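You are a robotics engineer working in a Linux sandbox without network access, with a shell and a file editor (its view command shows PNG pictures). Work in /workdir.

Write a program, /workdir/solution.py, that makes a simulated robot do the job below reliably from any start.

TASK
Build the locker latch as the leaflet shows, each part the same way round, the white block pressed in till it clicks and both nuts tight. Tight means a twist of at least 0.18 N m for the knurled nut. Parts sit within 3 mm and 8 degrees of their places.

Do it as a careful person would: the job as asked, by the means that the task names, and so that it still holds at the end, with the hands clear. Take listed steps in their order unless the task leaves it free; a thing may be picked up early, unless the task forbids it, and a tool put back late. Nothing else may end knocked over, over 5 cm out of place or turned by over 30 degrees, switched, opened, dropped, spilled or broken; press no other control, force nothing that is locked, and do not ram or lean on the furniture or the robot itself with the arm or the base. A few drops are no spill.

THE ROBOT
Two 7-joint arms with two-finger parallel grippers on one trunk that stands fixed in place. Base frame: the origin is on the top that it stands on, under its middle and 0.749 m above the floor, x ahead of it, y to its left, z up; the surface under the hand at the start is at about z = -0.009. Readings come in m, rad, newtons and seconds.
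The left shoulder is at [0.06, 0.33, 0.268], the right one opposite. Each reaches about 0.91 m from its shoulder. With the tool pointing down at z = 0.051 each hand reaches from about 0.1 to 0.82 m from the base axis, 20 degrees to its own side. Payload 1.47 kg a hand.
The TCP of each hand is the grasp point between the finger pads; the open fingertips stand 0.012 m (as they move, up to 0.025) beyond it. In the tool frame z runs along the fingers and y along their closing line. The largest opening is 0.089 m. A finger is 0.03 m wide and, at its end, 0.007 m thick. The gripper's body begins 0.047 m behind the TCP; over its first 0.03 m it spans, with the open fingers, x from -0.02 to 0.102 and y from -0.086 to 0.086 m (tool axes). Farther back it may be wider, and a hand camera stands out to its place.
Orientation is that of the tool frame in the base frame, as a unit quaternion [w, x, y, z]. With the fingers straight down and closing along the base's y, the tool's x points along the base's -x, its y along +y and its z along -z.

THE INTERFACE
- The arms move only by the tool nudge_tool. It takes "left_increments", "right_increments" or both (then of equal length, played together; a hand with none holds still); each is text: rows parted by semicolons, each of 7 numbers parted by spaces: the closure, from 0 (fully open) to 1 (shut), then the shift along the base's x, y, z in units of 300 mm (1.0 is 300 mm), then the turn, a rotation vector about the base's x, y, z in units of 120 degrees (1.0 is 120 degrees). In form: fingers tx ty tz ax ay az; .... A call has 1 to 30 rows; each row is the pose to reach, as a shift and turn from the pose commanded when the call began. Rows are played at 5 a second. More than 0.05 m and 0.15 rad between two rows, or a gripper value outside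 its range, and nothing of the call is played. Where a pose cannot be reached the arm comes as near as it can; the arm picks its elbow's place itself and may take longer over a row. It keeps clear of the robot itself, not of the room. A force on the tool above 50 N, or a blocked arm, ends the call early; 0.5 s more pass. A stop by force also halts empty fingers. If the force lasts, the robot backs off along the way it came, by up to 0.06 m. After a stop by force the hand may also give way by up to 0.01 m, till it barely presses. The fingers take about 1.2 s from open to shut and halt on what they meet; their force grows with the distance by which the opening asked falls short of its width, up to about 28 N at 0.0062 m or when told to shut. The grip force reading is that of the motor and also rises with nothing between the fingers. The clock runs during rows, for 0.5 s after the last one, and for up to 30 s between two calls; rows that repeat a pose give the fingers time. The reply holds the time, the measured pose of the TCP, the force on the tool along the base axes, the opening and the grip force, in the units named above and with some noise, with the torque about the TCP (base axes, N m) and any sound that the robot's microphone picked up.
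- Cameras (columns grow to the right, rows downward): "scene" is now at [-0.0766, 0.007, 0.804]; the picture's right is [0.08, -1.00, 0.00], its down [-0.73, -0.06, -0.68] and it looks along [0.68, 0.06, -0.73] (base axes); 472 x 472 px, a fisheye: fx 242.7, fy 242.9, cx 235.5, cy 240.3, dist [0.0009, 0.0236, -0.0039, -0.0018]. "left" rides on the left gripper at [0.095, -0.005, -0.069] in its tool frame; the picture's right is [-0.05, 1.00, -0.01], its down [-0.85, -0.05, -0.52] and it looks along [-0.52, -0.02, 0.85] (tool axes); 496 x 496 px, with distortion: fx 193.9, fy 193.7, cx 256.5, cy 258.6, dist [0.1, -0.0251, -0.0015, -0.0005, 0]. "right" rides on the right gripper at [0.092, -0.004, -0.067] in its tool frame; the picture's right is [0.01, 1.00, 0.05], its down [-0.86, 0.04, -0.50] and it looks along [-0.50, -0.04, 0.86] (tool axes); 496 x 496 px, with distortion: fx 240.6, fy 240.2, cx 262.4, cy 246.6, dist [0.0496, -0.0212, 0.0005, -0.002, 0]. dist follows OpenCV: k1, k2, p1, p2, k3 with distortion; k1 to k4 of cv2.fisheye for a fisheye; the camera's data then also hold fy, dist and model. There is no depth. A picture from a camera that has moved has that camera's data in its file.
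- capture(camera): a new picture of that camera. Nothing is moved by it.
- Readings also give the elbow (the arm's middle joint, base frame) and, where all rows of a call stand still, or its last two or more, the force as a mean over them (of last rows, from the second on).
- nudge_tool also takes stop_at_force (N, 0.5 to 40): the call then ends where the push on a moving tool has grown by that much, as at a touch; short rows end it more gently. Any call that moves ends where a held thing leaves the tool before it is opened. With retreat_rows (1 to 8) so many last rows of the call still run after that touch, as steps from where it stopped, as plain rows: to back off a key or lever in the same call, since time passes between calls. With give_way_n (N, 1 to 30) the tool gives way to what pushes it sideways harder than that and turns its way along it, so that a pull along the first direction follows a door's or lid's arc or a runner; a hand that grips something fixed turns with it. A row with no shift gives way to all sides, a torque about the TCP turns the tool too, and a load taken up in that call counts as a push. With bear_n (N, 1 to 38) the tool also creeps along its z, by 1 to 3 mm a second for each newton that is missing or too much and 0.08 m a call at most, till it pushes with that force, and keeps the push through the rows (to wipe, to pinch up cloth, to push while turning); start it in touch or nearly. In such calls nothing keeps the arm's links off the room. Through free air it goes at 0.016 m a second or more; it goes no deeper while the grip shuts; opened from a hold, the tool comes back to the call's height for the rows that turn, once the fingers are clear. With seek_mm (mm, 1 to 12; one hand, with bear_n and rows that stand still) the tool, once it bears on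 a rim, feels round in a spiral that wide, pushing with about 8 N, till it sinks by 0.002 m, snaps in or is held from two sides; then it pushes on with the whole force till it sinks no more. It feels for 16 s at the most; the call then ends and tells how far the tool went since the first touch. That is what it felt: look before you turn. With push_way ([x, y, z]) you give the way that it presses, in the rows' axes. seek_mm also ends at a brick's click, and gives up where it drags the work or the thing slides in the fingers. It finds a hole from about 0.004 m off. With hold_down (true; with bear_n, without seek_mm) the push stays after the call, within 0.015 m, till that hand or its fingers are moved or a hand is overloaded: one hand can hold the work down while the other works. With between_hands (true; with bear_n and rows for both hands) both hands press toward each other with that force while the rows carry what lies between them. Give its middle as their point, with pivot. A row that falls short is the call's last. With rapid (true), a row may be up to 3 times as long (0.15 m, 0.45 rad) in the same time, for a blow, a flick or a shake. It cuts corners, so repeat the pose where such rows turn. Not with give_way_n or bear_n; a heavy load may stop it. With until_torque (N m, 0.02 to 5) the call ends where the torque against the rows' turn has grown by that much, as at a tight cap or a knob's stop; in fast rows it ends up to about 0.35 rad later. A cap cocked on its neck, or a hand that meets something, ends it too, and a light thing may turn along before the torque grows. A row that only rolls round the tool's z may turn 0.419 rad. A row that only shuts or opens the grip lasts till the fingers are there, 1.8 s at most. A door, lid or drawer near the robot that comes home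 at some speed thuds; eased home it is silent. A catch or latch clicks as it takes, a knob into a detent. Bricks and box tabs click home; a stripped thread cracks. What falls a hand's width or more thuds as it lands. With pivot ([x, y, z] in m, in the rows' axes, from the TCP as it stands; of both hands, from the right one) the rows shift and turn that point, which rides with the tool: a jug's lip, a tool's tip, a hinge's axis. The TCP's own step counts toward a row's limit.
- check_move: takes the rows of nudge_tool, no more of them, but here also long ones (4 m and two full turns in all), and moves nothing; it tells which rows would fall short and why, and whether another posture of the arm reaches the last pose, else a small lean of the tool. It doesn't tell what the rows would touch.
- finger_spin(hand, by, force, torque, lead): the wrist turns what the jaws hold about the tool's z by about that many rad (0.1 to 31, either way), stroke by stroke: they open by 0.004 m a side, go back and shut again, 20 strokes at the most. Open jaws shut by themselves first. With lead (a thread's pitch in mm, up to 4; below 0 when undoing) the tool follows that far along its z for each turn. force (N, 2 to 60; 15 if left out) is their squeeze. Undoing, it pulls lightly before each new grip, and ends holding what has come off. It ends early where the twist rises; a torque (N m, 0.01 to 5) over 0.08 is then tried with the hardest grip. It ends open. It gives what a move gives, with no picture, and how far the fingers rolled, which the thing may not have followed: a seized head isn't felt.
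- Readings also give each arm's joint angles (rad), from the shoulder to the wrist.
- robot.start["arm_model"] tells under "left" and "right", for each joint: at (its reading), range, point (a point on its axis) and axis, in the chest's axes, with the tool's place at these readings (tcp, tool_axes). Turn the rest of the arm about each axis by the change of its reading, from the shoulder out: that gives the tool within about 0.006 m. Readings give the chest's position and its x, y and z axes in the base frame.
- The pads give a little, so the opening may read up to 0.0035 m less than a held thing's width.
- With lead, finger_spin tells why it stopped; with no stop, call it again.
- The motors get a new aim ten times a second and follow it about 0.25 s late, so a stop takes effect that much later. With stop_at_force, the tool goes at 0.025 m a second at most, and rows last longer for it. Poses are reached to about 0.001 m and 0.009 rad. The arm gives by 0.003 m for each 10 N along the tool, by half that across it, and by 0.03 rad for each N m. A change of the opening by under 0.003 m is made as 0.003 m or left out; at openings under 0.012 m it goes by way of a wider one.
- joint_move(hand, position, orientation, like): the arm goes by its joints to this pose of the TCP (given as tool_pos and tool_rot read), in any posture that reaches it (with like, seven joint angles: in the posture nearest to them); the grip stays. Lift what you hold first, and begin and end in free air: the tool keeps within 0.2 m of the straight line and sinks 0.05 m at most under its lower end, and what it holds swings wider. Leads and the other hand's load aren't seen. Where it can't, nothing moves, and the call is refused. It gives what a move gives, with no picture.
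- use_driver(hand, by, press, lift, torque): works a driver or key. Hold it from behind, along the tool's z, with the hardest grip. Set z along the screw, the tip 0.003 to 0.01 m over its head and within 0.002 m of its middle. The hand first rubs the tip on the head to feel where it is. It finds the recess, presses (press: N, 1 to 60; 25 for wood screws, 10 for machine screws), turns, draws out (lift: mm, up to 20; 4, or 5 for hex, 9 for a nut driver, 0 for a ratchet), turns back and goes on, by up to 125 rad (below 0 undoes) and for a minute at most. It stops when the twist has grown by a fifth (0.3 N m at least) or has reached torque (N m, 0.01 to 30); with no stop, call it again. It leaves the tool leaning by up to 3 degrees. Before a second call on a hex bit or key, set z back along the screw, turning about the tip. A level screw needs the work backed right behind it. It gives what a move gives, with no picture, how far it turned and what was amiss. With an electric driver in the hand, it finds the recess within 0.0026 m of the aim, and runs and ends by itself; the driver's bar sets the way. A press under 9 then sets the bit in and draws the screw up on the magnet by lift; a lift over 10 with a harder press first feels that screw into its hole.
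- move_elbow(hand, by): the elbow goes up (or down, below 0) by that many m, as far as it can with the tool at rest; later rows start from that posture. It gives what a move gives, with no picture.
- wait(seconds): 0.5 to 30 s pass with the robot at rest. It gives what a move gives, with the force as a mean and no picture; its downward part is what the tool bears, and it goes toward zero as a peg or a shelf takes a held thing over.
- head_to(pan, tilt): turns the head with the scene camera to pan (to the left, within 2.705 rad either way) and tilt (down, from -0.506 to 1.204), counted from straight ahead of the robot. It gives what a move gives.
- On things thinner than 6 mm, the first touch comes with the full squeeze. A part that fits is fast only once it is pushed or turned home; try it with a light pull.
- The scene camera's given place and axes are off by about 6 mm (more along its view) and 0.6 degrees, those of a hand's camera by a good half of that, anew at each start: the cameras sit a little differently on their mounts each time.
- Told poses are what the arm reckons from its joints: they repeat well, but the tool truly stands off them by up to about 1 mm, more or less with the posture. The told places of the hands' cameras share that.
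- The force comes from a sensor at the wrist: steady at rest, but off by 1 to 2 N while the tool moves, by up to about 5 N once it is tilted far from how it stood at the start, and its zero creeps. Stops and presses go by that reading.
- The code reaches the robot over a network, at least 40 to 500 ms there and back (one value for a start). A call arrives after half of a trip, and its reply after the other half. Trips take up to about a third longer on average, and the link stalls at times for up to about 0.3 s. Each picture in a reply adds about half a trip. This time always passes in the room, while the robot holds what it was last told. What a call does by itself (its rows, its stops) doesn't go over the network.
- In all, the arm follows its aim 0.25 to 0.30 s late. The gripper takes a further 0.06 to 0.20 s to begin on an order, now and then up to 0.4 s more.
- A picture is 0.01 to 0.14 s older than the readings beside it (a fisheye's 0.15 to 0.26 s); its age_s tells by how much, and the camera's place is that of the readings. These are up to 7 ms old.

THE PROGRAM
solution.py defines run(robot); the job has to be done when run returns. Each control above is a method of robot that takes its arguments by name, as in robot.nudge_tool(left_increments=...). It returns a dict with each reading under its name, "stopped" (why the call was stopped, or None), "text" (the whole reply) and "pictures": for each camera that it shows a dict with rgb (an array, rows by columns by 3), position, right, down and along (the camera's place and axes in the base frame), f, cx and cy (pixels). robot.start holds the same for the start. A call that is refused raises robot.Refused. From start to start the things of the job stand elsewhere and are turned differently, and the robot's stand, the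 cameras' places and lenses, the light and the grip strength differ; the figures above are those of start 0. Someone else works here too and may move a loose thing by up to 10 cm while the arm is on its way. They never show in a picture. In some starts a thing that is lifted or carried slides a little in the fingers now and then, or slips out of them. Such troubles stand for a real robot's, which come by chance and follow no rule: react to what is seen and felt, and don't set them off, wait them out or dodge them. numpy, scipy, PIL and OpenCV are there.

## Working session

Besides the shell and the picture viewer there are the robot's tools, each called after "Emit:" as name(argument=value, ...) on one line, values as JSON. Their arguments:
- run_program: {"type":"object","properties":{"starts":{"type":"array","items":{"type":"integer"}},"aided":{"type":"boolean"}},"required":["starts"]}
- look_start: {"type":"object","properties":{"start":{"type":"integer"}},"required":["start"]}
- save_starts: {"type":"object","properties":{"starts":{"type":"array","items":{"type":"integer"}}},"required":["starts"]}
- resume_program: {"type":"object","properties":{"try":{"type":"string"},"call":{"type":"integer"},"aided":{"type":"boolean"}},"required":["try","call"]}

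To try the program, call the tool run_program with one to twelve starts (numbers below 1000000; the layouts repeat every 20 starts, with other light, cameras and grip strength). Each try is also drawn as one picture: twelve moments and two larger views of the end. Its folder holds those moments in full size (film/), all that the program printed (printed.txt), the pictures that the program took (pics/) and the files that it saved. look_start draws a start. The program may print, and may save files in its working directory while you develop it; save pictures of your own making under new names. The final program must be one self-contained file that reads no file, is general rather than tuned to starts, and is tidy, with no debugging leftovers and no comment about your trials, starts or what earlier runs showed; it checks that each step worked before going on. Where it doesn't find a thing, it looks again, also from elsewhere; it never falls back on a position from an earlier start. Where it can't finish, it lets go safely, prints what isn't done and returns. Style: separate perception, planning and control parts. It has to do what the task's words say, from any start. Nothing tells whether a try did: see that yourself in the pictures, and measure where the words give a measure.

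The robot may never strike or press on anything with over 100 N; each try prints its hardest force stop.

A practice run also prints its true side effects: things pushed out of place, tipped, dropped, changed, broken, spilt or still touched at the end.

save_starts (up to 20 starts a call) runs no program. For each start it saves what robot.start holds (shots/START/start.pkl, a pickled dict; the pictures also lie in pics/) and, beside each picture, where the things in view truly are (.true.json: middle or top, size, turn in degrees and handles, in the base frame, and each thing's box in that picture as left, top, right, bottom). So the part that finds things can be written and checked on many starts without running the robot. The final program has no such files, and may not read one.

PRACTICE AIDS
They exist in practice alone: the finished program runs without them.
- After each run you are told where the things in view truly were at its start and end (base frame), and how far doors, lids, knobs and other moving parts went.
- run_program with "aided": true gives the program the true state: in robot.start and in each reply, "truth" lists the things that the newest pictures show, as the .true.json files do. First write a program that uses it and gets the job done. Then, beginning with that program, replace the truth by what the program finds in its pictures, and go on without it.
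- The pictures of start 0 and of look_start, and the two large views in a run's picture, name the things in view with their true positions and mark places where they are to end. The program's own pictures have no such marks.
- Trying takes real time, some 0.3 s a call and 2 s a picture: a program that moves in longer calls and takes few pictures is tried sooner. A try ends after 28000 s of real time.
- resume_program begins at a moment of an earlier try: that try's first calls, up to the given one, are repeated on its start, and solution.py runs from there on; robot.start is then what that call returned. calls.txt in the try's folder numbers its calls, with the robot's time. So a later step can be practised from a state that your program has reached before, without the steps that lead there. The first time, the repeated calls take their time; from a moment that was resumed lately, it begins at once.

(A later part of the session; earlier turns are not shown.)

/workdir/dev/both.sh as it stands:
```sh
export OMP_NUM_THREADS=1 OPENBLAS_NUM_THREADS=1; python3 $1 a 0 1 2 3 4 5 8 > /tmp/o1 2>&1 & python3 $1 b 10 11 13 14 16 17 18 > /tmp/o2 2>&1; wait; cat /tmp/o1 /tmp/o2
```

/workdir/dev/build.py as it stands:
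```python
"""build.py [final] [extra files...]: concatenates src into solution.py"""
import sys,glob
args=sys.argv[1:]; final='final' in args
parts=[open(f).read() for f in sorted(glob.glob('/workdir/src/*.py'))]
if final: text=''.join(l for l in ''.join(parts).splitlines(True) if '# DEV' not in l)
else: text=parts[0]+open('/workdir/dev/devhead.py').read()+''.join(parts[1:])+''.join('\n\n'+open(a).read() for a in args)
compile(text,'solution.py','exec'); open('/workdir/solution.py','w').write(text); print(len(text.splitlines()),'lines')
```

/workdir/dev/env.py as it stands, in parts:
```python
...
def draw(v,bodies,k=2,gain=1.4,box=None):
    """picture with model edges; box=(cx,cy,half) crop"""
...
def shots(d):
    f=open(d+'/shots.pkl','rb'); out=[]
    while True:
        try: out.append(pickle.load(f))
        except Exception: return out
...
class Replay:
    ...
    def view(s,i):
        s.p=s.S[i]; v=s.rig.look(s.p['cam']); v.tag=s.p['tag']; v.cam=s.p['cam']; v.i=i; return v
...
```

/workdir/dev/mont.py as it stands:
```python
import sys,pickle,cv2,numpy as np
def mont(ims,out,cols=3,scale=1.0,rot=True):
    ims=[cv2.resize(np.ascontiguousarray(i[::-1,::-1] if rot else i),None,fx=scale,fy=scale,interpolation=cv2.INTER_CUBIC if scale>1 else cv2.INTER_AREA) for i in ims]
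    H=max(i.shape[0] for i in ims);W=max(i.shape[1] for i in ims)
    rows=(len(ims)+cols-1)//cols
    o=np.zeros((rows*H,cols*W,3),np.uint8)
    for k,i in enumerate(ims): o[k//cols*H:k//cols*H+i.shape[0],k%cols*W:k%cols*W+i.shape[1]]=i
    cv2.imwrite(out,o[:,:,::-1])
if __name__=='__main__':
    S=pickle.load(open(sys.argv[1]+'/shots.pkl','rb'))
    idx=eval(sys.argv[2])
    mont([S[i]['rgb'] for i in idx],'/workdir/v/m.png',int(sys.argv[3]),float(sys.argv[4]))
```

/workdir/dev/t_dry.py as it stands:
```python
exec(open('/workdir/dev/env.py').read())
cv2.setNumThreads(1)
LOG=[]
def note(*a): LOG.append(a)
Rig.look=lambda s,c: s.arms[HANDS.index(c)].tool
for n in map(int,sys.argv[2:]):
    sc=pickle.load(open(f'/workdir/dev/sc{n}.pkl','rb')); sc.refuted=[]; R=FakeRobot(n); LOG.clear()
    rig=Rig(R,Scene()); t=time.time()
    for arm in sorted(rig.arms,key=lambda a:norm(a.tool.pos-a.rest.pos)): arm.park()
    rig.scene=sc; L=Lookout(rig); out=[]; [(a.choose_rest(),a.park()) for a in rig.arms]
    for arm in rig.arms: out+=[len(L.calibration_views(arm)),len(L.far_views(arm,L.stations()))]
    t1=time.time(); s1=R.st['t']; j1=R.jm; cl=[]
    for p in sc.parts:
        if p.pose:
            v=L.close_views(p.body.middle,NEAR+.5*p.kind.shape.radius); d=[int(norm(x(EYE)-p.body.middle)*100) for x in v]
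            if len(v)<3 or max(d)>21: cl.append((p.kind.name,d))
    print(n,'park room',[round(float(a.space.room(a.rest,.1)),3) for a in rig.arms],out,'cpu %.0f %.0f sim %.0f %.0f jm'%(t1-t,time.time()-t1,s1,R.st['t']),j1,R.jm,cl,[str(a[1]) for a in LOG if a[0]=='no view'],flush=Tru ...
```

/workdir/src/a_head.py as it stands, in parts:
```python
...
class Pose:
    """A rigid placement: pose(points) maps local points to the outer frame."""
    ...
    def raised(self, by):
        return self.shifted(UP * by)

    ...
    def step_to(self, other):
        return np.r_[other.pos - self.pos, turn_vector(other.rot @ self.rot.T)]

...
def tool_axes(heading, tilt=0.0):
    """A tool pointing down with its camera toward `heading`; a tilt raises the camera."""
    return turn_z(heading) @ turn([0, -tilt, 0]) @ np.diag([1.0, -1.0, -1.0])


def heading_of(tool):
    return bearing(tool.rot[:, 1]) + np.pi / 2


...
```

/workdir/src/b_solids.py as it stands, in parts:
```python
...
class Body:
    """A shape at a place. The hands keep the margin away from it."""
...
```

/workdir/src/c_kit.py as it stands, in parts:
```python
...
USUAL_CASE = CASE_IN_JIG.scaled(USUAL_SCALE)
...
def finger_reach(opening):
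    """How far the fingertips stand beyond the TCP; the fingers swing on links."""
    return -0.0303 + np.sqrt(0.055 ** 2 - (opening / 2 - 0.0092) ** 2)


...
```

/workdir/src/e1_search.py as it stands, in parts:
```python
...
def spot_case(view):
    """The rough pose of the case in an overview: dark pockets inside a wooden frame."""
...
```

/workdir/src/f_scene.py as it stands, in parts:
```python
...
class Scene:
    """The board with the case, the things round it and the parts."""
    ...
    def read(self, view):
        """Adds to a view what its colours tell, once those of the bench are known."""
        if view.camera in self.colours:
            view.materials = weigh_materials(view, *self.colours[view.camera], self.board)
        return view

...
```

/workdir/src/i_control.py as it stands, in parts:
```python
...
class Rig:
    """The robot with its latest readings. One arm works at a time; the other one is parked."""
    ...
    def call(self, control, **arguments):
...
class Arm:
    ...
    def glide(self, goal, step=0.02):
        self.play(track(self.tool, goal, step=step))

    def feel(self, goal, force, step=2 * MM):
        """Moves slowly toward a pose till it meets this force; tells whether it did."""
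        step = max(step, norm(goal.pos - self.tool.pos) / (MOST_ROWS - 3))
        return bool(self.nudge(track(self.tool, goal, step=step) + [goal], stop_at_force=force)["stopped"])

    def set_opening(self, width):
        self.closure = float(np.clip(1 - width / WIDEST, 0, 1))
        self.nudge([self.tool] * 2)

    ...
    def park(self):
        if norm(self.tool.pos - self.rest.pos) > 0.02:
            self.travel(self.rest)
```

```bash
cd /workdir && sed -i 's/^Rig.look=.*/import types\nRig.look=lambda s,c: types.SimpleNamespace(pose=Pose(pos=s.arms[HANDS.index(c)].tool(EYE)))/; s/x(EYE)-p.body/x.pose.pos-p.body/' dev/t_dry.py && bash dev/both.sh dev/t_dry.py | cut -c1-420
```

```text
0 park room [0.1, 0.1] [6, 9, 6, 6] cpu 2 17 sim 137 329 jm 3 10 [] []
1 park room [0.1, 0.1] [6, 9, 6, 6] cpu 2 12 sim 106 256 jm 1 3 [] []
2 park room [0.1, 0.1] [6, 8, 6, 7] cpu 2 14 sim 112 287 jm 3 7 [] []
3 park room [0.1, 0.1] [6, 8, 6, 7] cpu 2 14 sim 119 271 jm 2 4 [] []
4 park room [0.1, 0.1] [6, 6, 6, 9] cpu 2 9 sim 113 264 jm 3 4 [] []
5 park room [0.1, 0.1] [6, 9, 6, 6] cpu 3 16 sim 141 309 jm 3 8 [] []
8 park room [0.1, 0.1] [6, 5, 6, 10] cpu 2 10 sim 116 255 jm 3 6 [] []
10 park room [0.1, 0.071] [6, 11, 6, 3] cpu 3 16 sim 131 301 jm 6 11 [] []
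11 park room [0.1, 0.1] [6, 9, 6, 6] cpu 2 14 sim 104 247 jm 0 3 [] []
13 park room [0.1, 0.1] [6, 10, 6, 5] cpu 3 13 sim 137 302 jm 5 7 [] []
14 park room [0.1, 0.1] [6, 6, 6, 9] cpu 2 15 sim 110 250 jm 2 4 [] []
16 park room [0.1, 0.1] [6, 9, 6, 5] cpu 3 21 sim 130 269 jm 1 3 [] []
17 park room [0.1, 0.1] [6, 9, 6, 6] cpu 2 8 sim 137 281 jm 3 5 [] []
18 park room [0.1, 0.1] [6, 9, 6, 6] cpu 2 12 sim 124 292 jm 2 9 [] []
```

Emit:
run_program(starts=[4,2], aided=true)

```text
start 4: the program ran to its end; ended at 712 s after 485 calls; force stops 0; side effects: none; picture: runs/014_start4/film.png
truly, at the start (base frame, m): brass bush middle [0.212, 0.22, 0.012], turned -149.0 degrees; brass bush middle [0.263, 0.122, 0.012], turned 89.0 degrees; latch claw middle [0.42, 0.093, 0.009], turned -120.0 degrees; latch pawl middle [0.414, 0.318, 0.009], turned 90.0 degrees; solenoid middle [0.455, -0.112, 0.013], turned 136.0 degrees; door sensor middle [0.441, 0.172, 0.011], turned -103.0 degrees; door ejector middle [0.153, 0.162, 0.0], turned 5.0 degrees; relay circuit middle [0.399, 0.233, 0.012], turned -158.0 degrees; spacer middle [0.495, -0.006, 0.014], turned -110.0 degrees; spacer middle [0.295, -0.37, 0.014], turned -160.0 degrees; latch cover middle [0.443, -0.243, 0.022], turned 86.0 degrees; terminal block middle [0.338, -0.203, 0.01], turned -76.0 degrees; knurled nut middle [0.212, -0.245, -0.001], turned -155.0 degrees; knurled nut middle [0.336, -0.326, 0.011], turned 83.0 degrees; leaflet middle [0.629, -0.008, 0.124], turned -86.0 degrees; latch case middle [0.33, -0.025, 0.023], turned -84.0 degrees
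truly, at the end (base frame, m): latch claw middle [0.421, 0.093, 0.009], turned -120.0 degrees; latch pawl middle [0.414, 0.318, 0.009], turned 90.0 degrees; solenoid middle [0.455, -0.113, 0.013], turned 136.0 degrees; door sensor middle [0.348, 0.015, 0.015], turned -83.0 degrees; door ejector middle [0.153, 0.162, 0.0], turned 5.0 degrees; relay circuit middle [0.371, -0.037, 0.016], turned -84.0 degrees; spacer middle [0.495, -0.007, 0.014], turned -110.0 degrees; spacer middle [0.295, -0.37, 0.014], turned -160.0 degrees; latch cover middle [0.443, -0.243, 0.022], turned 86.0 degrees; terminal block middle [0.376, -0.085, 0.016], turned -84.0 degrees; knurled nut middle [0.212, -0.245, -0.001], turned -155.0 degrees; knurled nut middle [0.336, -0.326, 0.011], turned 83.0 degrees; red t-shirt middle [0.365, 0.49, 0.028], its own corners (two of the hem, then the upper outer ends) [[0.298, 0.489, -0.003], [0.359, 0.489, -0.003], [0.409, 0.404, -0.003], [0.302, 0.546, -0.003]], the middle of its top edge [0.47, 0.478, -0.003], 19% lying open; returns basket middle [0.375, 0.483, 0.024], turned -84.0 degrees
Stopped: the terminal block couldn't be built in.

start 2: the program ran to its end; ended at 627 s after 421 calls; force stops 0; side effects: none; picture: runs/014_start2/film.png
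truly, at the start (base frame, m): brass bush middle [0.286, 0.23, 0.012], turned -42.0 degrees; latch claw middle [0.515, 0.262, 0.009], turned -91.0 degrees; latch pawl middle [0.504, 0.357, 0.009], turned -125.0 degrees; solenoid middle [0.427, -0.103, 0.013], turned -170.0 degrees; door sensor middle [0.32, 0.329, 0.011], turned 6.0 degrees; door ejector middle [0.187, 0.157, -0.001], turned -1.0 degrees; relay circuit middle [0.336, 0.151, 0.012], turned 158.0 degrees; spacer middle [0.496, -0.156, 0.014], turned -117.0 degrees; spacer middle [0.246, -0.399, -0.002], turned -140.0 degrees; latch cover middle [0.393, -0.236, 0.021], turned 76.0 degrees; knurled nut middle [0.225, -0.29, 0.01], turned -82.0 degrees; knurled nut middle [0.291, -0.264, 0.01], turned -158.0 degrees; latch kit board middle [0.372, 0.003, 0.001], turned -97.0 degrees; latch case middle [0.339, 0.007, 0.023], turned -97.0 degrees; leaflet middle [0.638, 0.002, 0.124], turned -97.0 degrees; red t-shirt middle [0.487, 0.502, 0.029], its own corners (two of the hem, then the upper outer ends) [[0.421, 0.516, -0.003], [0.481, 0.503, -0.002], [0.511, 0.409, 0.002], [0.438, 0.57, -0.003]], the middle of its top edge [0.586, 0.466, -0.002], 18% lying open
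truly, at the end (base frame, m): latch claw middle [0.515, 0.262, 0.009], turned -91.0 degrees; latch pawl middle [0.504, 0.357, 0.009], turned -125.0 degrees; solenoid middle [0.427, -0.103, 0.013], turned -170.0 degrees; door ejector middle [0.187, 0.157, -0.001], turned -1.0 degrees; relay circuit middle [0.375, -0.012, 0.016], turned -97.0 degrees; spacer middle [0.246, -0.399, -0.002], turned -140.0 degrees; latch cover middle [0.393, -0.235, 0.021], turned 76.0 degrees; terminal block middle [0.368, -0.059, 0.018], turned 83.0 degrees; knurled nut middle [0.225, -0.29, 0.01], turned -82.0 degrees; knurled nut middle [0.291, -0.264, 0.01], turned -158.0 degrees; red t-shirt middle [0.487, 0.502, 0.029], its own corners (two of the hem, then the upper outer ends) [[0.421, 0.516, -0.003], [0.481, 0.503, -0.002], [0.511, 0.409, 0.002], [0.438, 0.57, -0.003]], the middle of its top edge [0.586, 0.466, -0.002], 18% lying open
Stopped: the terminal block couldn't be built in.
```

```bash
cd /workdir; grep -v "case in view" runs/014_start4/log.txt | cut -c1-230 | head -120
```

```text
[8 c5 s0 r7]    > head_to {'pan': 0.0, 'tilt': 1.1} {}
[9 c7 s1 r11] leaflet [473.29 159.05  -7.52] -158.1 0.3156
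[9 c7 s1 r11] swing left [ 0.62 -0.84 -0.39  2.37 -0.28  1.58 -1.22] [-0.42 -0.11  0.    2.26  0.15  1.05 -2.07]
[14 c9 s1 r14]    > joint_move {'hand': 'left', 'position': array([0.39, 0.33, 0.32])} {}
[21 c14 s2 r21]    > head_to {'pan': 0.35, 'tilt': 0.9} {}
[22 c16 s3 r24] leaflet [532.7  -18.76  -7.52] -86.06 0.7973
[34 c24 s5 r36] swing right [ 0.13 -0.77 -0.86  2.11 -0.56  1.59 -1.03] [ 0.78  0.1   0.    2.29  0.11  0.86 -2.58]
[38 c26 s5 r39]    > joint_move {'hand': 'right', 'position': array([ 0.23, -0.62,  0.32])} {}
[136 c109 s32 r147] calibrated 0.9585 [ 1.65 -0.34  2.83 -1.14  1.7   3.16  0.63  3.66  1.28 -5.12  6.22 -7.31] jitter [0.14 0.13 0.1 ]
[136 c109 s32 r148] leaflet [531.28 -15.62  -7.52] -85.83 0.8402
[136 c109 s32 r152] basket [377.05 475.07 -11.86] -83.93 1.03 0.8752
[136 c109 s32 r156]     latch cover [ 444.72 -242.84   16.05] 1.285 0.8869
[136 c109 s32 r157]     solenoid [ 455.   -112.03   16.05] 1.181 0.1118
[136 c109 s32 r158]     door ejector [150.96 166.49   4.55] 1.338 0.0681
[136 c109 s32 r158]     brass bush [211.85 218.19  16.05] 1.381 0.6489
[136 c109 s32 r159]     brass bush [261.07 123.85  16.05] 1.453 0.8343
[136 c109 s32 r160]     latch claw [415.92  85.96  16.05] 1.353 0.03233
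[136 c109 s32 r161]     relay circuit [392.12 225.22  16.05] 1.586 0.5793
[136 c109 s32 r162]     latch pawl [410.12 311.6   16.05] 1.423 0.4291
[136 c109 s32 r162]     terminal block [ 337.92 -202.87   16.05] 1.312 0.02326
[136 c109 s32 r163]     spacer [ 295.32 -370.29   16.05] 1.235 0.8022
[136 c109 s32 r164]     spacer [438.8  154.75  16.05] 0.6206 0.1054
[136 c109 s32 r166]     spacer [501.25  -7.58  16.05] 1.229 0.7344
[136 c109 s32 r167]     door sensor [439.89 172.96  16.05] 1.533 0.6152
[136 c109 s32 r167]     knurled nut [ 335.96 -326.77   16.05] 1.023 0.6759
[136 c109 s32 r167]     knurled nut [ 212.79 -246.29    4.55] 1.087 0.6205
[171 c118 s35 r197] inspect door sensor [440.64 171.11  10.02] 1.601 0.6544
[171 c118 s35 r198] transfer door sensor seat left 0.7203 26.84 [ 0.    0.   31.45] [-0. -0. -1.]
[178 c122 s36 r205]    hover 1.414 [-0.02  0.04  0.01 -0.01 -0.03  8.85]
[183 c124 s36 r208]    at grip [ 0.24  0.25 -0.45 -4.77 -5.6   4.47] [-0.2 -0.2  0.3]
[184 c125 s36 r211]    closed 27.2 26.84 [ 0.24  0.25 -0.25 -4.77 -5.6   4.47] [-0.2 -0.4  0.4]
[184 c126 s37 r213]    load [ -0.56   0.35   0.09   1.3  -11.55  -3.14] 0.8432 163 27.2
[190 c130 s37 r222]    > nudge_tool {} {'stopped': 'stopped in row 8 (left hand): the held thing left the tool; the commanded pose is now the measured one', 'stopped in row 8 (left hand)': 'the held thing left the tool; the comman
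[190 c130 s37 r222] SETBACK door sensor the left arm fell short: stopped in row 8 (left hand): the held thing left the tool; the commanded pose is now the measured one
[203 c143 s40 r239]     door sensor [388.44  89.08  16.05] 1.145 0.3891
[212 c152 s43 r251] inspect door sensor [393.01  89.49  18.02] 1.263 0.4348
[212 c152 s43 r252] transfer door sensor free left 3.42 26.84 [  0.   -21.1   29.04] [ 0.67 -0.49 -0.56]
[224 c157 s44 r263]    hover 1.566 [ -0.33   0.47   0.05   0.06  -0.   -13.07]
[228 c159 s44 r266]    at grip [-0.5  -0.03  0.55  3.17 -3.03 -0.62] [-1.6  1.3  0.4]
[230 c160 s44 r270]    closed 26.8 26.84 [-0.2   0.07  0.85 -3.42  5.9  -1.2 ] [-1.6  1.5  3.3]
[230 c161 s45 r271]    load [-0.5  -0.03 -0.04 -1.25 -8.52  2.87] 0.861 165.6 26.8
[233 c163 s45 r277] swing left [-0.57  0.72  0.48  2.28 -2.11 -0.77 -0.24] [ 0.86 -0.01  0.    2.61 -0.59  0.78 -0.76]
[236 c164 s45 r281] refused joint_move it found no way there; nothing moved
[236 c164 s45 r281] SETBACK door sensor joint_move was refused: it found no way there; nothing moved
[242 c165 s45 r290]    > nudge_tool {'stop_at_force': 5} {'stopped': "stopped in row 25 (left hand): force", 'stopped in row 25 (left hand)': "force"}
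[249 c169 s45 r301] swing left [-0.64  0.57  0.5   2.47 -2.2  -0.83 -0.3 ] [ 0.66  0.05  0.    2.52  0.26  0.57 -1.7 ]
[254 c171 s45 r305]    > joint_move {'hand': 'left', 'position': array([0.31, 0.12, 0.16])} {}
[260 c179 s48 r314] inspect door sensor [314.54  98.01  18.78] 1.488 0.4912
[260 c179 s48 r314] transfer door sensor free left 2.148 26.84 [  0.   -18.74  29.09] [ 0.87  0.   -0.5 ]
[264 c180 s48 r318] swing left [ 0.67 -0.18 -0.08  2.75  0.15  0.65 -2.38] [-0.04  0.82  0.    2.09 -2.18 -1.17  0.22]
[270 c182 s48 r323]    > joint_move {'hand': 'left', 'position': array([0.31, 0.12, 0.16])} {}
[272 c184 s49 r326]    hover 1.213 [-0.41 -0.35  0.07 -0.02  0.01 -0.18]
[277 c186 s49 r330]    at grip [ 0.95  0.5  -0.26 -1.3  -3.03 -2.7 ] [-1.9  1.3  0.5]
[278 c187 s49 r334]    closed 26.8 26.84 [ 1.25  0.5  -0.06 -5.99  4.57 -2.98] [-0.6  0.6  1.4]
[278 c188 s50 r336]    load [-0.33  0.41 -0.07  0.18  0.46  2.98] 0.8391 155 26.8
[281 c190 s50 r342] swing left [-0.03  0.8  -0.02  2.09 -2.17 -1.19  0.23] [ 0.9   0.03  0.    2.57 -0.66  0.87 -0.68]
[284 c191 s50 r345] refused joint_move it found no way there; nothing moved
[284 c191 s50 r345] SETBACK door sensor joint_move was refused: it found no way there; nothing moved
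[290 c192 s50 r355]    > nudge_tool {'stop_at_force': 5} {'stopped': "stopped in row 27 (left hand): force", 'stopped in row 27 (left hand)': "force"}
[296 c196 s50 r363] swing left [ 0.01  0.73 -0.02  2.13 -2.23 -1.23  0.26] [ 0.68  0.04  0.    2.57  0.27  0.53 -1.66]
[302 c198 s50 r367]    > joint_move {'hand': 'left', 'position': array([0.31, 0.12, 0.16])} {}
[309 c206 s53 r376] inspect door sensor [301.54  99.21  11.7 ] 1.58 0.4434
[309 c206 s53 r376] transfer door sensor free right 2.483 26.84 [  0.   -21.06  27.03] [-0.57 -0.   -0.82]
[324 c212 s54 r389]    hover 1.649 [-1.31 -1.58  0.37  0.   -0.    0.15]
[328 c214 s54 r392]    at grip [ 0.42 -0.32  0.27 -0.75 -1.11  0.21] [-1.4  0.9  0.2]
[329 c215 s54 r396]    closed 26.8 26.84 [ 0.52 -0.22  0.47 -0.75 -1.11  0.21] [-1.6  1.1  0.4]
[329 c216 s55 r397]    load [ 0.1  -0.15  0.03 -0.25  3.33  1.81] 0.8901 134.7 26.8
[342 c222 s55 r416]    > nudge_tool {'stop_at_force': 4} {'stopped': "stopped in row 8 (right hand): force", 'stopped in row 8 (right hand)': "force"}
[342 c222 s55 r416]    set down [ 0.94  0.12 -0.42  4.97 -5.26  1.23] [ 1.2 -2.1  1.6]
[355 c235 s58 r434] inspect door sensor [335.62 145.81  10.31] 1.592 0.4812
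[355 c235 s58 r435] transfer door sensor seat right 0.6779 26.84 [ 0.    0.   31.45] [ 0. -0. -1.]
[360 c239 s59 r440]    hover 1.308 [ 0.13 -0.29  0.   -0.07  0.02 -3.92]
[365 c241 s59 r443]    at grip [-0.72  0.01  0.23  6.82 -0.43 -3.01] [ 0.3 -0.4 -0.1]
[366 c242 s59 r445]    closed 26.8 26.84 [-0.62  0.01  0.13  6.55  4.03 -3.01] [ 0.  -0.4  0.1]
[366 c243 s60 r446]    load [ -0.15  -0.03   0.03   0.48 -12.37  -1.32] 0.9034 189.2 26.8
[373 c248 s61 r456]    load [-0.21  0.   -0.14 -0.33  4.4   1.49] 0.7422 189.2 26.8
[373 c248 s61 r457]    case [-0.59  0.06  0.5  -2.02  1.63  0.2 ] 0.6953 3400
[376 c249 s61 r459]    lower 9.792 [ 0.1  -0.28  9.86 -0.23 -1.78 -5.42] [-0.1 -0.4  0. ] False
[377 c250 s61 r461]    lower 6.792 [ 0.4  -0.08  6.36 -0.26 -1.79  2.68] [-0.2 -0.5 -0.1] False
[379 c251 s61 r466]    lower -3 [-0.26  0.18 -0.44  1.63  0.32  2.68] [-2.1 -2.8  6.8] False
[390 c261 s63 r479] check door sensor 1.197 [0.1  0.18 0.24 6.08 8.56 2.7 ]
[399 c270 s66 r488] inspect relay circuit [398.18 232.05  11.67] 1.561 0.465
[399 c270 s66 r488] transfer relay circuit seat right 0.5605 15.14 [-1.92  0.   32.31] [ 0.  0. -1.]
[404 c274 s67 r493]    hover 1.729 [-0.75  0.02 -0.05  0.04  0.02 -2.66]
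[409 c276 s67 r497]    at grip [-0.07 -0.22 -0.13 -0.35 -0.72  0.32] [ 0.2 -0.3  0.1]
[410 c277 s67 r501]    closed 15.2 15.14 [-0.07 -0.32 -0.23 -0.35 -0.72  0.32] [ 0.  -0.4  0. ]
[410 c278 s68 r502]    load [ 0.28 -0.12  0.11 -1.22 20.91  1.4 ] 0.8943 198.9 15.2
[418 c283 s69 r515]    load [ -0.4   -0.02   0.05  -0.61 -26.46   0.83] 0.8047 200.7 15.2
[418 c283 s69 r515]    case [-0.03  0.05  0.34 -1.79 -0.4  -1.42] 0.7579 2945
[420 c284 s69 r518]    lower 8.834 [-0.51  0.34  9.   -2.04 -3.37 -0.31] [ 0.  -0.2  0.1] False
[422 c285 s69 r519]    lower 5.834 [-0.01 -0.36  5.6  -2.04 -3.37 -0.31] [ 0.  -0.3 -0.3] False
[424 c286 s69 r524]    > nudge_tool {'stop_at_force': 9} {'stopped': "stopped in row 6 (right hand): force", 'stopped in row 6 (right hand)': "force"}
[424 c286 s69 r524]    lower -3 [ 0.39 -0.3   1.59  6.28 -0.09 -0.31] [-0.2 -0.9  0.4] True
[434 c296 s71 r535] check relay circuit 1.69 [  0.16   0.08   0.22 -10.33  -3.04   3.55]
[443 c305 s74 r545] inspect terminal block [ 337.65 -204.1     9.99] 1.516 0.1697
[443 c305 s74 r546] transfer terminal block free left 3.42 21.09 [  0.   -23.29  25.89] [-0.42 -0.   -0.91]
[460 c312 s75 r559]    hover 1.169 [-0.7  -0.21  0.06  0.   -0.03 -3.32]
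[465 c314 s75 r563]    at grip [-0.63 -0.37 -0.33  6.82  0.37 -0.37] [-0.1 -0.5 -0.5]
[467 c315 s75 r566]    closed 21.2 21.09 [-0.53 -0.47 -0.33  6.82  0.37 -0.37] [-0.1 -0.4 -0.4]
[467 c316 s76 r567]    load [ 0.36  0.15 -0.06  0.41 -8.73  0.44] 0.8011 190.9 21.2
[479 c322 s76 r585]    > nudge_tool {'stop_at_force': 4} {'stopped': "stopped in row 6 (left hand): force", 'stopped in row 6 (left hand)': "force"}
[479 c322 s76 r585]    set down [-0.16  0.18  1.49 -1.21 -0.37 -1.33] [-1.1  1.2  1. ]
[486 c326 s76 r591] swing left [-0.94  1.08  1.12  1.95 -0.14  1.55 -2.18] [ 0.52  0.03  0.    2.55  0.2   0.64 -2.27]
[492 c328 s76 r596]    > joint_move {'hand': 'left', 'position': array([0.23, 0.04, 0.16])} {}
[499 c336 s79 r604] inspect terminal block [341.34 176.81  13.67] 1.855 0.5247
[499 c336 s79 r606] transfer terminal block seat left 0.7822 12.46 [-0.    0.   32.74] [-0.  0. -1.]
[508 c340 s80 r615]    hover 1.747 [ 0.02 -0.23  0.06  0.    0.01 -9.86]
[512 c342 s80 r618]    at grip [-0.07  0.91 -0.46 -5.35  2.67 -6.14] [-0.2 -0.1 -0.6]
[514 c343 s80 r622]    closed 12.4 12.46 [ 0.13  0.81 -0.26 -5.35  2.67 -6.14] [-0.1 -0.1 -0.4]
[514 c344 s81 r623]    load [-0.35  0.39 -0.01  0.83  0.68 -1.42] 0.7518 139.6 12.4
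[521 c349 s82 r634]    load [ 0.15  0.03 -0.49  0.34  5.25 -2.05] 0.9087 140.2 12.4
[521 c349 s82 r634]    case [ 0.03  0.08 -0.12 -1.47 -0.96  1.16] 0.7829 1324
[523 c350 s82 r636]    lower 9.792 [-0.15  0.15 10.12  1.19  2.29  1.32] [-0.2 -0.3 -0.2] False
[524 c351 s82 r638]    lower 6.792 [ 0.25 -0.05  6.72  1.19  2.29  1.32] [-0.1 -0.2 -0.1] False
[526 c352 s82 r644]    > nudge_tool {'stop_at_force': 9} {'stopped': "stopped in row 6 (left hand): force", 'stopped in row 6 (left hand)': "force"}
[526 c352 s82 r644]    lower -3 [  0.36  -0.35   1.92  -5.2  -10.79   2.78] [-0.9  0.5  1.1] True
[528 c355 s84 r650]    load [ 0.13 -0.16  0.15  0.05 -0.61 -3.62] 0.9067 143.1 12.4
[528 c355 s84 r650]    case [-0.09  0.16  0.03 -1.26 -0.9   0.73] 0.7566 1328
[530 c356 s84 r652]    lower 9.792 [-0.64 -0.1   9.64 -1.08 -0.73 -3.11] [-0.2 -0.1 -0.5] False
[531 c357 s84 r654]    lower 6.792 [ 0.46  0.1   6.54 -1.08 -0.73 -3.11] [-0.5 -0.2 -0.4] False
```

```bash
cd /workdir && grep -n -i "click\|sound\|heard" runs/014_start*/log.txt | cut -c1-300 | head; grep  "lower -3\|SETB\|leaflet" runs/014_start2/log.txt | cut -c1-200 | head -12; grep  "lower -3" runs/014_start4/log.txt | tail -12 | cut -c1-120; python3 - <<'EOF'
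exec(open('/workdir/dev/env.py').read())
S=shots('runs/014_start4'); R=Replay(S); R.rig.scene=Scene(); ims=[]
for i in (0,2):
    v=R.view(i); p=spot_case(v); im=draw(v,[Body(USUAL_CASE,p)],1.3,1.1); m=cv2.resize(v.clear,im.shape[:2]); im[m==0]//=2; ims.append(im)
mont(ims,'v/a.png',2,1,False)
EOF
```

```text
runs/014_start4/log.txt:143:[546 c364 s84 r691]    > nudge_tool {'bear_n': 38} {'heard': 'snap'}
runs/014_start4/log.txt:167:heard: snap
[10 c7 s1 r11] leaflet [564.78 206.93  -7.52] -102.7 0.3234
[23 c16 s3 r26] leaflet [547.19  16.32  -7.52] -96 0.9364
[142 c111 s32 r150] leaflet [541.36  13.3   -7.52] -96.88 0.8736
[216 c137 s38 r254]    lower -3 [ 0.5   0.48 -0.49 -1.54  1.34  9.16] [-0.5 -1.8  5.1] False
[288 c192 s52 r343]    lower -3 [-0.03 -0.26  1.37  7.66 -2.67  1.33] [-0.6 -0.4  1.1] True
[426 c268 s65 r496]    lower -3 [ 1.18  0.4   2.61 -1.29 -2.72  0.76] [-0.3 -0.8  2.3] True
[434 c274 s67 r511]    lower -3 [ 0.81 -0.53  3.17 -3.96 -1.87  3.65] [ 0.7 -0.1  0.6] True
[441 c280 s69 r525]    lower -3 [ 0.91 -0.07  2.1   0.99  2.38 -3.5 ] [ 0.  -0.8  1.5] True
[443 c282 s70 r530] SETBACK terminal block it doesn't go in
[483 c312 s76 r582]    lower -3 [ 1.35  0.1   2.75 -1.12 -1.18 -2.04] [ 0.  -0.7  2. ] True
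[490 c318 s78 r597]    lower -3 [ 1.3   0.26  2.58 -0.51  0.3  -3.02] [-0.4 -0.1  1.2] True
[498 c324 s80 r612]    lower -3 [ 0.86  0.18  2.13 -2.97 -4.46 -3.95] [ 0.1 -0.9  1.3] True
[379 c251 s61 r466]    lower -3 [-0.26  0.18 -0.44  1.63  0.32  2.68] [-2.1 -2.8  6.8] False
[424 c286 s69 r524]    lower -3 [ 0.39 -0.3   1.59  6.28 -0.09 -0.31] [-0.2 -0.9  0.4] True
[526 c352 s82 r644]    lower -3 [  0.36  -0.35   1.92  -5.2  -10.79   2.78] [-0.9  0.5  1.1] True
[533 c358 s84 r659]    lower -3 [ 0.81 -0.74  1.24 -2.42 -2.23  5.36] [-1.   1.4  7. ] False
[592 c402 s94 r789]    lower -3 [-0.8   1.16  5.83  2.09  0.27  1.22] [-0.9  0.6 -2.7] True
[635 c434 s101 r876]    lower -3 [ 0.23  0.17 -0.26 -4.26  1.36  1.1 ] [-0.3 -0.1  6.9] False
[686 c470 s107 r969]    lower -3 [-0.25  0.12 -0.03 21.9   1.22 -0.66] [ 0.3 -1.2 -2.3] True
```

View /workdir/v/a.png

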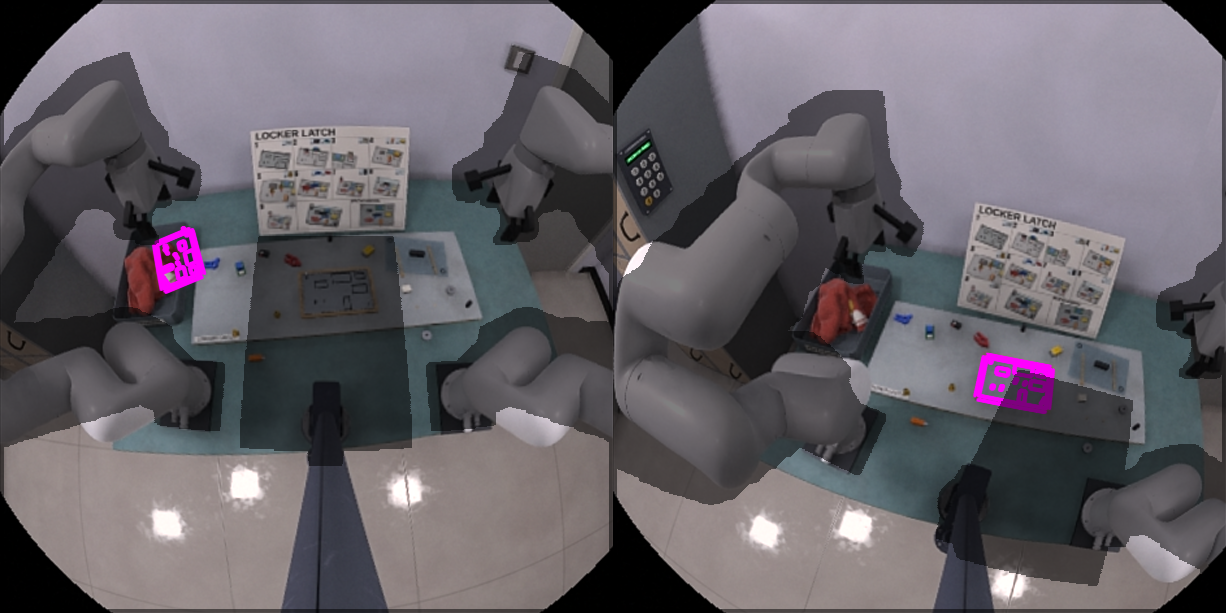

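```bash
cd /workdir && sed -n 121,185p runs/014_start4/log.txt | grep -v "^left_\|^right_\|^chest\|^head" | cut -c1-330; sed -n 144,168p runs/014_start4/log.txt | cut -c1-200
```

```text
[479 c322 s76 r585]    set down [-0.16  0.18  1.49 -1.21 -0.37 -1.33] [-1.1  1.2  1. ]
[486 c326 s76 r591] swing left [-0.94  1.08  1.12  1.95 -0.14  1.55 -2.18] [ 0.52  0.03  0.    2.55  0.2   0.64 -2.27]
[492 c328 s76 r596]    > joint_move {'hand': 'left', 'position': array([0.23, 0.04, 0.16])} {}
[499 c336 s79 r604] inspect terminal block [341.34 176.81  13.67] 1.855 0.5247
[499 c336 s79 r606] transfer terminal block seat left 0.7822 12.46 [-0.    0.   32.74] [-0.  0. -1.]
[508 c340 s80 r615]    hover 1.747 [ 0.02 -0.23  0.06  0.    0.01 -9.86]
[512 c342 s80 r618]    at grip [-0.07  0.91 -0.46 -5.35  2.67 -6.14] [-0.2 -0.1 -0.6]
[514 c343 s80 r622]    closed 12.4 12.46 [ 0.13  0.81 -0.26 -5.35  2.67 -6.14] [-0.1 -0.1 -0.4]
[514 c344 s81 r623]    load [-0.35  0.39 -0.01  0.83  0.68 -1.42] 0.7518 139.6 12.4
[521 c349 s82 r634]    load [ 0.15  0.03 -0.49  0.34  5.25 -2.05] 0.9087 140.2 12.4
[521 c349 s82 r634]    case [ 0.03  0.08 -0.12 -1.47 -0.96  1.16] 0.7829 1324
[523 c350 s82 r636]    lower 9.792 [-0.15  0.15 10.12  1.19  2.29  1.32] [-0.2 -0.3 -0.2] False
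[524 c351 s82 r638]    lower 6.792 [ 0.25 -0.05  6.72  1.19  2.29  1.32] [-0.1 -0.2 -0.1] False
[526 c352 s82 r644]    > nudge_tool {'stop_at_force': 9} {'stopped': "stopped in row 6 (left hand): force", 'stopped in row 6 (left hand)': "force"}
[526 c352 s82 r644]    lower -3 [  0.36  -0.35   1.92  -5.2  -10.79   2.78] [-0.9  0.5  1.1] True
[528 c355 s84 r650]    load [ 0.13 -0.16  0.15  0.05 -0.61 -3.62] 0.9067 143.1 12.4
[528 c355 s84 r650]    case [-0.09  0.16  0.03 -1.26 -0.9   0.73] 0.7566 1328
[530 c356 s84 r652]    lower 9.792 [-0.64 -0.1   9.64 -1.08 -0.73 -3.11] [-0.2 -0.1 -0.5] False
[531 c357 s84 r654]    lower 6.792 [ 0.46  0.1   6.54 -1.08 -0.73 -3.11] [-0.5 -0.2 -0.4] False
[533 c358 s84 r659]    lower -3 [ 0.81 -0.74  1.24 -2.42 -2.23  5.36] [-1.   1.4  7. ] False
[542 c363 s84 r673]    > nudge_tool {'stop_at_force': 5} {'stopped': "stopped in row 9 (left hand): force", 'stopped in row 9 (left hand)': "force"}
[542 c363 s84 r673]    touch [-0.59  0.4   2.14  0.    0.    0.  ] [-0.6  0.2  0.5]
[546 c364 s84 r691]    > nudge_tool {'bear_n': 38} {'heard': 'snap'}
[546 c364 s84 r691]    pressed [ 0.21 -0.8   0.34  5.8  -2.52 -1.35] [-11.8  15.8  37.8] t: 546.4
left joints allow a turn about the tool's z of: [3.142, -4.189]
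heard: snap
[548 c365 s84 r696] SETBACK terminal block the left arm fell short: None
[560 c378 s87 r711] inspect terminal block [374.19 -84.7   16.01] 1.701 0.4887
[560 c378 s87 r712] transfer terminal block seat left 0.6631 12.46 [-0.    0.   32.74] [-0.01  0.02 -1.  ]
[568 c382 s88 r719]    hover 1.81 [ 0.09 -0.36 -0.01  0.   -0.   10.27]
[573 c384 s88 r723]    at grip [ 0.53 -0.44 -0.02 -0.26  0.15  3.3 ] [-0.3 -0.3 -0.2]
[575 c385 s88 r727]    closed 12.8 12.46 [ 0.33 -0.44 -0.02 -0.31  0.15 -1.02] [-0.5 -0.5 -0.1]
[575 c386 s89 r728]    load [-0.45  0.25  0.05  0.24  0.76  1.24] 0.8565 141.1 12.8
[580 c391 s90 r744]    load [ -0.9    0.32   0.11   1.3  -82.77   1.14] 0.7143 142.6 12.8
[580 c391 s90 r745]    case [ 0.29 -0.34  1.67 -0.16 -0.04 -3.85] 0.4409 1324
[582 c392 s90 r751]    > nudge_tool {'stop_at_force': 5} {'stopped': "stopped in row 4 (left hand): force", 'stopped in row 4 (left hand)': "force"}
[582 c392 s90 r751]    lower 9.792 [ 0.55  1.68 12.59 34.15 -0.88  4.92] [-0.9  0.1 -3.8] True
[584 c395 s92 r759]    load [ -0.82  -0.06   0.12   0.36 -85.55  -2.46] 0.7507 144.3 12.8
[584 c395 s92 r759]    case [-0.   -0.57  0.83 -2.24 -1.33  1.87] 0.4547 1292
[586 c396 s92 r767]    > nudge_tool {'stop_at_force': 5} {'stopped': "stopped in row 5 (left hand): force", 'stopped in row 5 (left hand)': "force"}
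[586 c396 s92 r767]    lower 9.792 [ 0.44  0.34 13.52 41.95  8.17  0.05] [-0.7 -0.1 -2.5] True
[587 c399 s94 r773]    load [-0.05 -0.16  0.04 -0.55 -8.58  0.17] 0.7515 143.1 12.4
[587 c399 s94 r773]    case [ 0.1  -0.75  0.53  1.12 -0.09  0.87] 0.4606 1261
[590 c400 s94 r779]    lower 9.792 [-0.54 -0.28 10.15 -2.18  0.96 -4.55] [ 0.1 -2.4  0.6] False
[546 c364 s84 r691]    pressed [ 0.21 -0.8   0.34  5.8  -2.52 -1.35] [-11.8  15.8  37.8] t: 546.4
left_tool_pos: [0.3744, -0.0855, 0.0494]
left_tool_rot: [-0.004, 0.743, -0.669, -0.003]
left_force: [-11.8, 15.8, 37.8]
left_mean force: [-11.15, 14.8, 33.88]
left_wrist_torque: [0.48, 0.27, -0.01]
left_opening: 0.0
left_grasp_force: 22.1
left_joint angles: [0.592, 0.456, 0.349, 2.019, -0.241, 0.71, -0.374]
left_elbow: [0.1941, 0.2181, 0.5089]
right_tool_pos: [0.2123, -0.6552, 0.3285]
right_tool_rot: [-0.001, 0.976, 0.216, 0.002]
right_force: [0.1, -0.4, 0.3]
right_mean force: [0.04, -0.41, 0.15]
right_wrist_torque: [0.07, 0.04, 0.02]
right_opening: 0.0888
right_grasp_force: 0.1
right_joint angles: [-0.824, -0.421, -0.25, 2.147, -0.098, 1.405, -1.471]
right_elbow: [0.0007, -0.285, 0.556]
left joints allow a turn about the tool's z of: [3.142, -4.189]
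chest position: [0.0, -0.0001, 0.2681]
chest axes: [[1.0, 0.0, 0.0005], [0.0, 1.0, -0.0001], [-0.0005, 0.0001, 1.0]]
head pan, tilt: [0.351, 0.899]
heard: snap
[548 c365 s84 r696] SETBACK terminal block the left arm fell short: None
```

```bash
cd /workdir && sed -n 363,367p runs/014_start4/calls.txt | cut -c1-300; cat > dev/ex6.py <<'EOF'
def run(robot):
    scene=Scene(); rig=Rig(robot,scene); T={t['name']:t for t in robot.start['truth']}
    arm=rig.arms[0]; z=T['leaflet']['foot_top_z'][0]+0.0115
    rig.arms[1].park()
    arm.set_opening(0)
    tool=Pose(tool_axes(heading_of(arm.tool)),[0.33,0.17,z+finger_reach(0)])
    arm.glide(tool.raised(0.02),0.04)
    def show(what,r=None): note(what,tool.step_to(arm.tool)*1000,arm.force,rig.state.get('t'))
    def raw(dz,n=2,**k):
        return rig.call('nudge_tool',left_increments=';'.join(['1 0 0 %f 0 0 0'%(dz/300)]*n),**k)
    arm.feel(tool.raised(-0.01),5); show('touch')
    raw(0); show('zero')
    raw(-3); show('-3')
    raw(0); show('zero')
    rig.call('wait',seconds=1); show('wait')
    raw(-3); show('-3')
    raw(-3); show('-3')
    raw(20); show('+20')
    arm.feel(tool.raised(-0.01),5); show('touch')
    raw(0,10,bear_n=30); show('bear30')
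    rig.call('wait',seconds=1); show('wait')
    raw(0); show('zero')
    raw(20); show('+20')
    arm.glide(tool.raised(0.01)); show('glide to 10')
    arm.feel(tool.raised(-0.01),5); show('touch')
    try:
        raw(0,10,bear_n=30,give_way_n=3); show('bear30 give')
        raw(20); show('+20')
    except Setback as e: pass
    raw(20); show('+20')
    arm.feel(tool.raised(-0.01),5); show('touch')
    raw(0,5,bear_n=6); show('bear6')
    raw(0,5,bear_n=15); show('bear15')
    raw(0,5,bear_n=1); show('bear1')
    raw(20); show('+20')
    arm.feel(tool.raised(-0.02),25); show('touch25')
    raw(20); show('+20')
    for k in range(8): raw(0.4); show('+0.4')
EOF
python3 dev/build.py dev/ex6.py
```

```text
363 542.4 s nudge_tool
364 546.4 s nudge_tool
365 548.1 s nudge_tool
366 549.6 s nudge_tool
367 551.4 s nudge_tool
2303 lines
```

Emit:
run_program(starts=[4], aided=true)

```text
start 4: the program ran to its end; ended at 60 s after 37 calls; force stops 3, the hardest at 61 N; side effects: none; picture: runs/015_start4/film.png
truly, at the start (base frame, m): brass bush middle [0.212, 0.22, 0.012], turned -149.0 degrees; brass bush middle [0.263, 0.122, 0.012], turned 89.0 degrees; latch claw middle [0.42, 0.093, 0.009], turned -120.0 degrees; latch pawl middle [0.414, 0.318, 0.009], turned 90.0 degrees; solenoid middle [0.455, -0.112, 0.013], turned 136.0 degrees; door sensor middle [0.441, 0.172, 0.011], turned -103.0 degrees; door ejector middle [0.153, 0.162, 0.0], turned 5.0 degrees; relay circuit middle [0.399, 0.233, 0.012], turned -158.0 degrees; spacer middle [0.495, -0.006, 0.014], turned -110.0 degrees; spacer middle [0.295, -0.37, 0.014], turned -160.0 degrees; latch cover middle [0.443, -0.243, 0.022], turned 86.0 degrees; terminal block middle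 [0.338, -0.203, 0.01], turned -76.0 degrees; knurled nut middle [0.212, -0.245, -0.001], turned -155.0 degrees; knurled nut middle [0.336, -0.326, 0.011], turned 83.0 degrees; leaflet middle [0.629, -0.008, 0.124], turned -86.0 degrees; latch case middle [0.33, -0.025, 0.023], turned -84.0 degrees
truly, at the end (base frame, m): brass bush middle [0.212, 0.22, 0.012], turned -149.0 degrees; brass bush middle [0.263, 0.122, 0.012], turned 89.0 degrees; latch claw middle [0.421, 0.093, 0.009], turned -120.0 degrees; latch pawl middle [0.414, 0.318, 0.009], turned 90.0 degrees; solenoid middle [0.455, -0.112, 0.013], turned 136.0 degrees; door sensor middle [0.441, 0.172, 0.011], turned -103.0 degrees; door ejector middle [0.153, 0.162, 0.0], turned 5.0 degrees; relay circuit middle [0.399, 0.233, 0.012], turned -158.0 degrees; spacer middle [0.495, -0.006, 0.014], turned -110.0 degrees; spacer middle [0.295, -0.37, 0.014], turned -160.0 degrees; latch cover middle [0.443, -0.243, 0.022], turned 86.0 degrees; terminal block middle [0.338, -0.203, 0.01], turned -76.0 degrees; knurled nut middle [0.212, -0.245, -0.001], turned -155.0 degrees; knurled nut middle [0.336, -0.326, 0.011], turned 83.0 degrees; latch case middle [0.33, -0.025, 0.023], turned -84.0 degrees; latch kit board middle [0.364, -0.021, 0.001], turned -84.0 degrees
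```

```bash
cd /workdir && grep -v "   > " runs/015_start4/log.txt | cut -c1-150
```

```text
[11 c5 s0 r10] touch [ 0.2  -0.3   0.37 -0.   -2.    0.  ] [ 0.1 -0.3  0.9] 11.2
[12 c6 s0 r14] zero [ 0.2  -0.2   0.37 -0.   -2.    0.  ] [-0.2  0.   0.5] 12.4
[13 c7 s0 r18] -3 [ 0.2  -0.2   0.37  2.   -0.    0.  ] [-6.9  3.9 15.4] 13.5
[14 c8 s0 r23] zero [ 0.2  -0.2   0.37  0.    0.    0.  ] [-6.7  3.9 15.4] 14.7
[16 c9 s0 r29] wait [ 0.2  -0.3   0.37  0.    0.    2.  ] [-6.7  3.8 15.4] 16.4
[17 c10 s0 r34] -3 [ 0.3  -0.3   0.37  4.   -0.    2.  ] [-15.1   7.8  33.1] 17.5
[18 c11 s0 r37] -3 [ 0.5  -0.6   0.47  6.   -0.01  2.  ] [ 0.2 -0.1  0.8] 18.6
[19 c12 s0 r39] +20 [ 0.3  -0.3  19.97  4.   -0.    2.  ] [ 0.   0.  -0.1] 19.7
[22 c13 s0 r43] touch [ 0.5  -0.1   0.37  6.   -0.01  2.  ] [-0.7  0.6  1. ] 22.9
[24 c14 s0 r47] bear30 [ 0.6  -0.6   0.47  6.   -0.01  0.  ] [ 0.2 -0.4  0.3] 24.1
[25 c15 s0 r53] wait [ 0.6  -0.3   0.37  4.   -0.    0.  ] [ 0.1 -0.4  0.9] 25.8
[26 c16 s0 r57] zero [ 0.6  -0.3   0.37  4.   -0.    0.  ] [ 0.1 -0.3  0.9] 26.9
[28 c17 s0 r59] +20 [ 0.2   0.   20.17  4.   -0.    0.  ] [ 0.1 -0.4  0. ] 28.1
[29 c18 s0 r60] glide to 10 [ 0.9  -0.1   9.97  4.    2.    2.  ] [ 0.2 -0.2  0.2] 29.2
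[31 c19 s0 r63] touch [ 0.1  -0.3   0.47  6.   -0.01  2.  ] [-0.2 -0.5  0.8] 31.3
[32 c20 s0 r67] bear30 give [ 0.3  -0.7   0.47  6.   -0.01  2.  ] [ 0.3 -0.5  0.1] 32.5
[33 c21 s0 r69] +20 [ 0.4  -0.8  19.87  4.   -0.    0.  ] [-0.3  0.   0.1] 33.7
[34 c22 s0 r71] +20 [-0.2  -0.8  40.27  4.   -0.    2.  ] [-0.1 -0.3  0. ] 34.8
[40 c23 s0 r77] touch [ 0.7  -0.4   0.57  6.   -0.01  2.  ] [-0.3 -0.1  1.4] 40
[41 c24 s0 r84] bear6 [ 0.3   0.5   0.47  4.   -0.    2.  ] [-2.2  1.3  5.6] 41.8
[43 c25 s0 r91] bear15 [ 0.4   0.5   0.37  6.   -0.01  2.  ] [-7.1  4.1 16.6] 43.5
[45 c26 s0 r96] bear1 [ 0.6   0.6   1.27  4.   -0.    2.  ] [-0.2 -0.1  0.2] 45.2
[46 c27 s0 r97] +20 [ 0.9  -0.4  21.07  4.   -0.    0.  ] [ 0.1 -0.4  0. ] 46.4
[50 c28 s0 r103] touch25 [-0.1  -0.3   0.67  4.   -0.    2.  ] [-0.7 -0.3  1.8] 50
[51 c29 s0 r106] +20 [-0.4   0.5  20.27  4.   -0.    0.  ] [-0.3 -0.3  0.5] 51.1
[52 c30 s0 r107] +0.4 [-0.3   0.5  20.47  4.   -0.    2.  ] [-0.1 -0.4  0.3] 52.3
[53 c31 s0 r108] +0.4 [-0.3   0.5  20.57  4.    2.    2.  ] [-0.1 -0.4  0.2] 53.4
[54 c32 s0 r109] +0.4 [-0.2   0.3  21.77  4.   -0.    2.  ] [-0.2 -0.3  0.3] 54.5
[55 c33 s0 r110] +0.4 [-0.2   0.4  21.67  4.    2.    2.  ] [-0.1 -0.3  0.2] 55.6
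[56 c34 s0 r111] +0.4 [-0.4   0.5  22.67  4.    2.    2.  ] [ 0.  -0.3  0.4] 56.8
[57 c35 s0 r112] +0.4 [-0.3   0.5  22.67  4.    2.    2.  ] [ 0.  -0.3  0.3] 57.9
[59 c36 s0 r113] +0.4 [-0.3   0.5  22.67  4.    2.    2.  ] [ 0.  -0.3  0.4] 59.1
[60 c37 s0 r114] +0.4 [-0.3   0.5  23.67  4.    2.    2.  ] [ 0.  -0.2  0.4] 60.2
```

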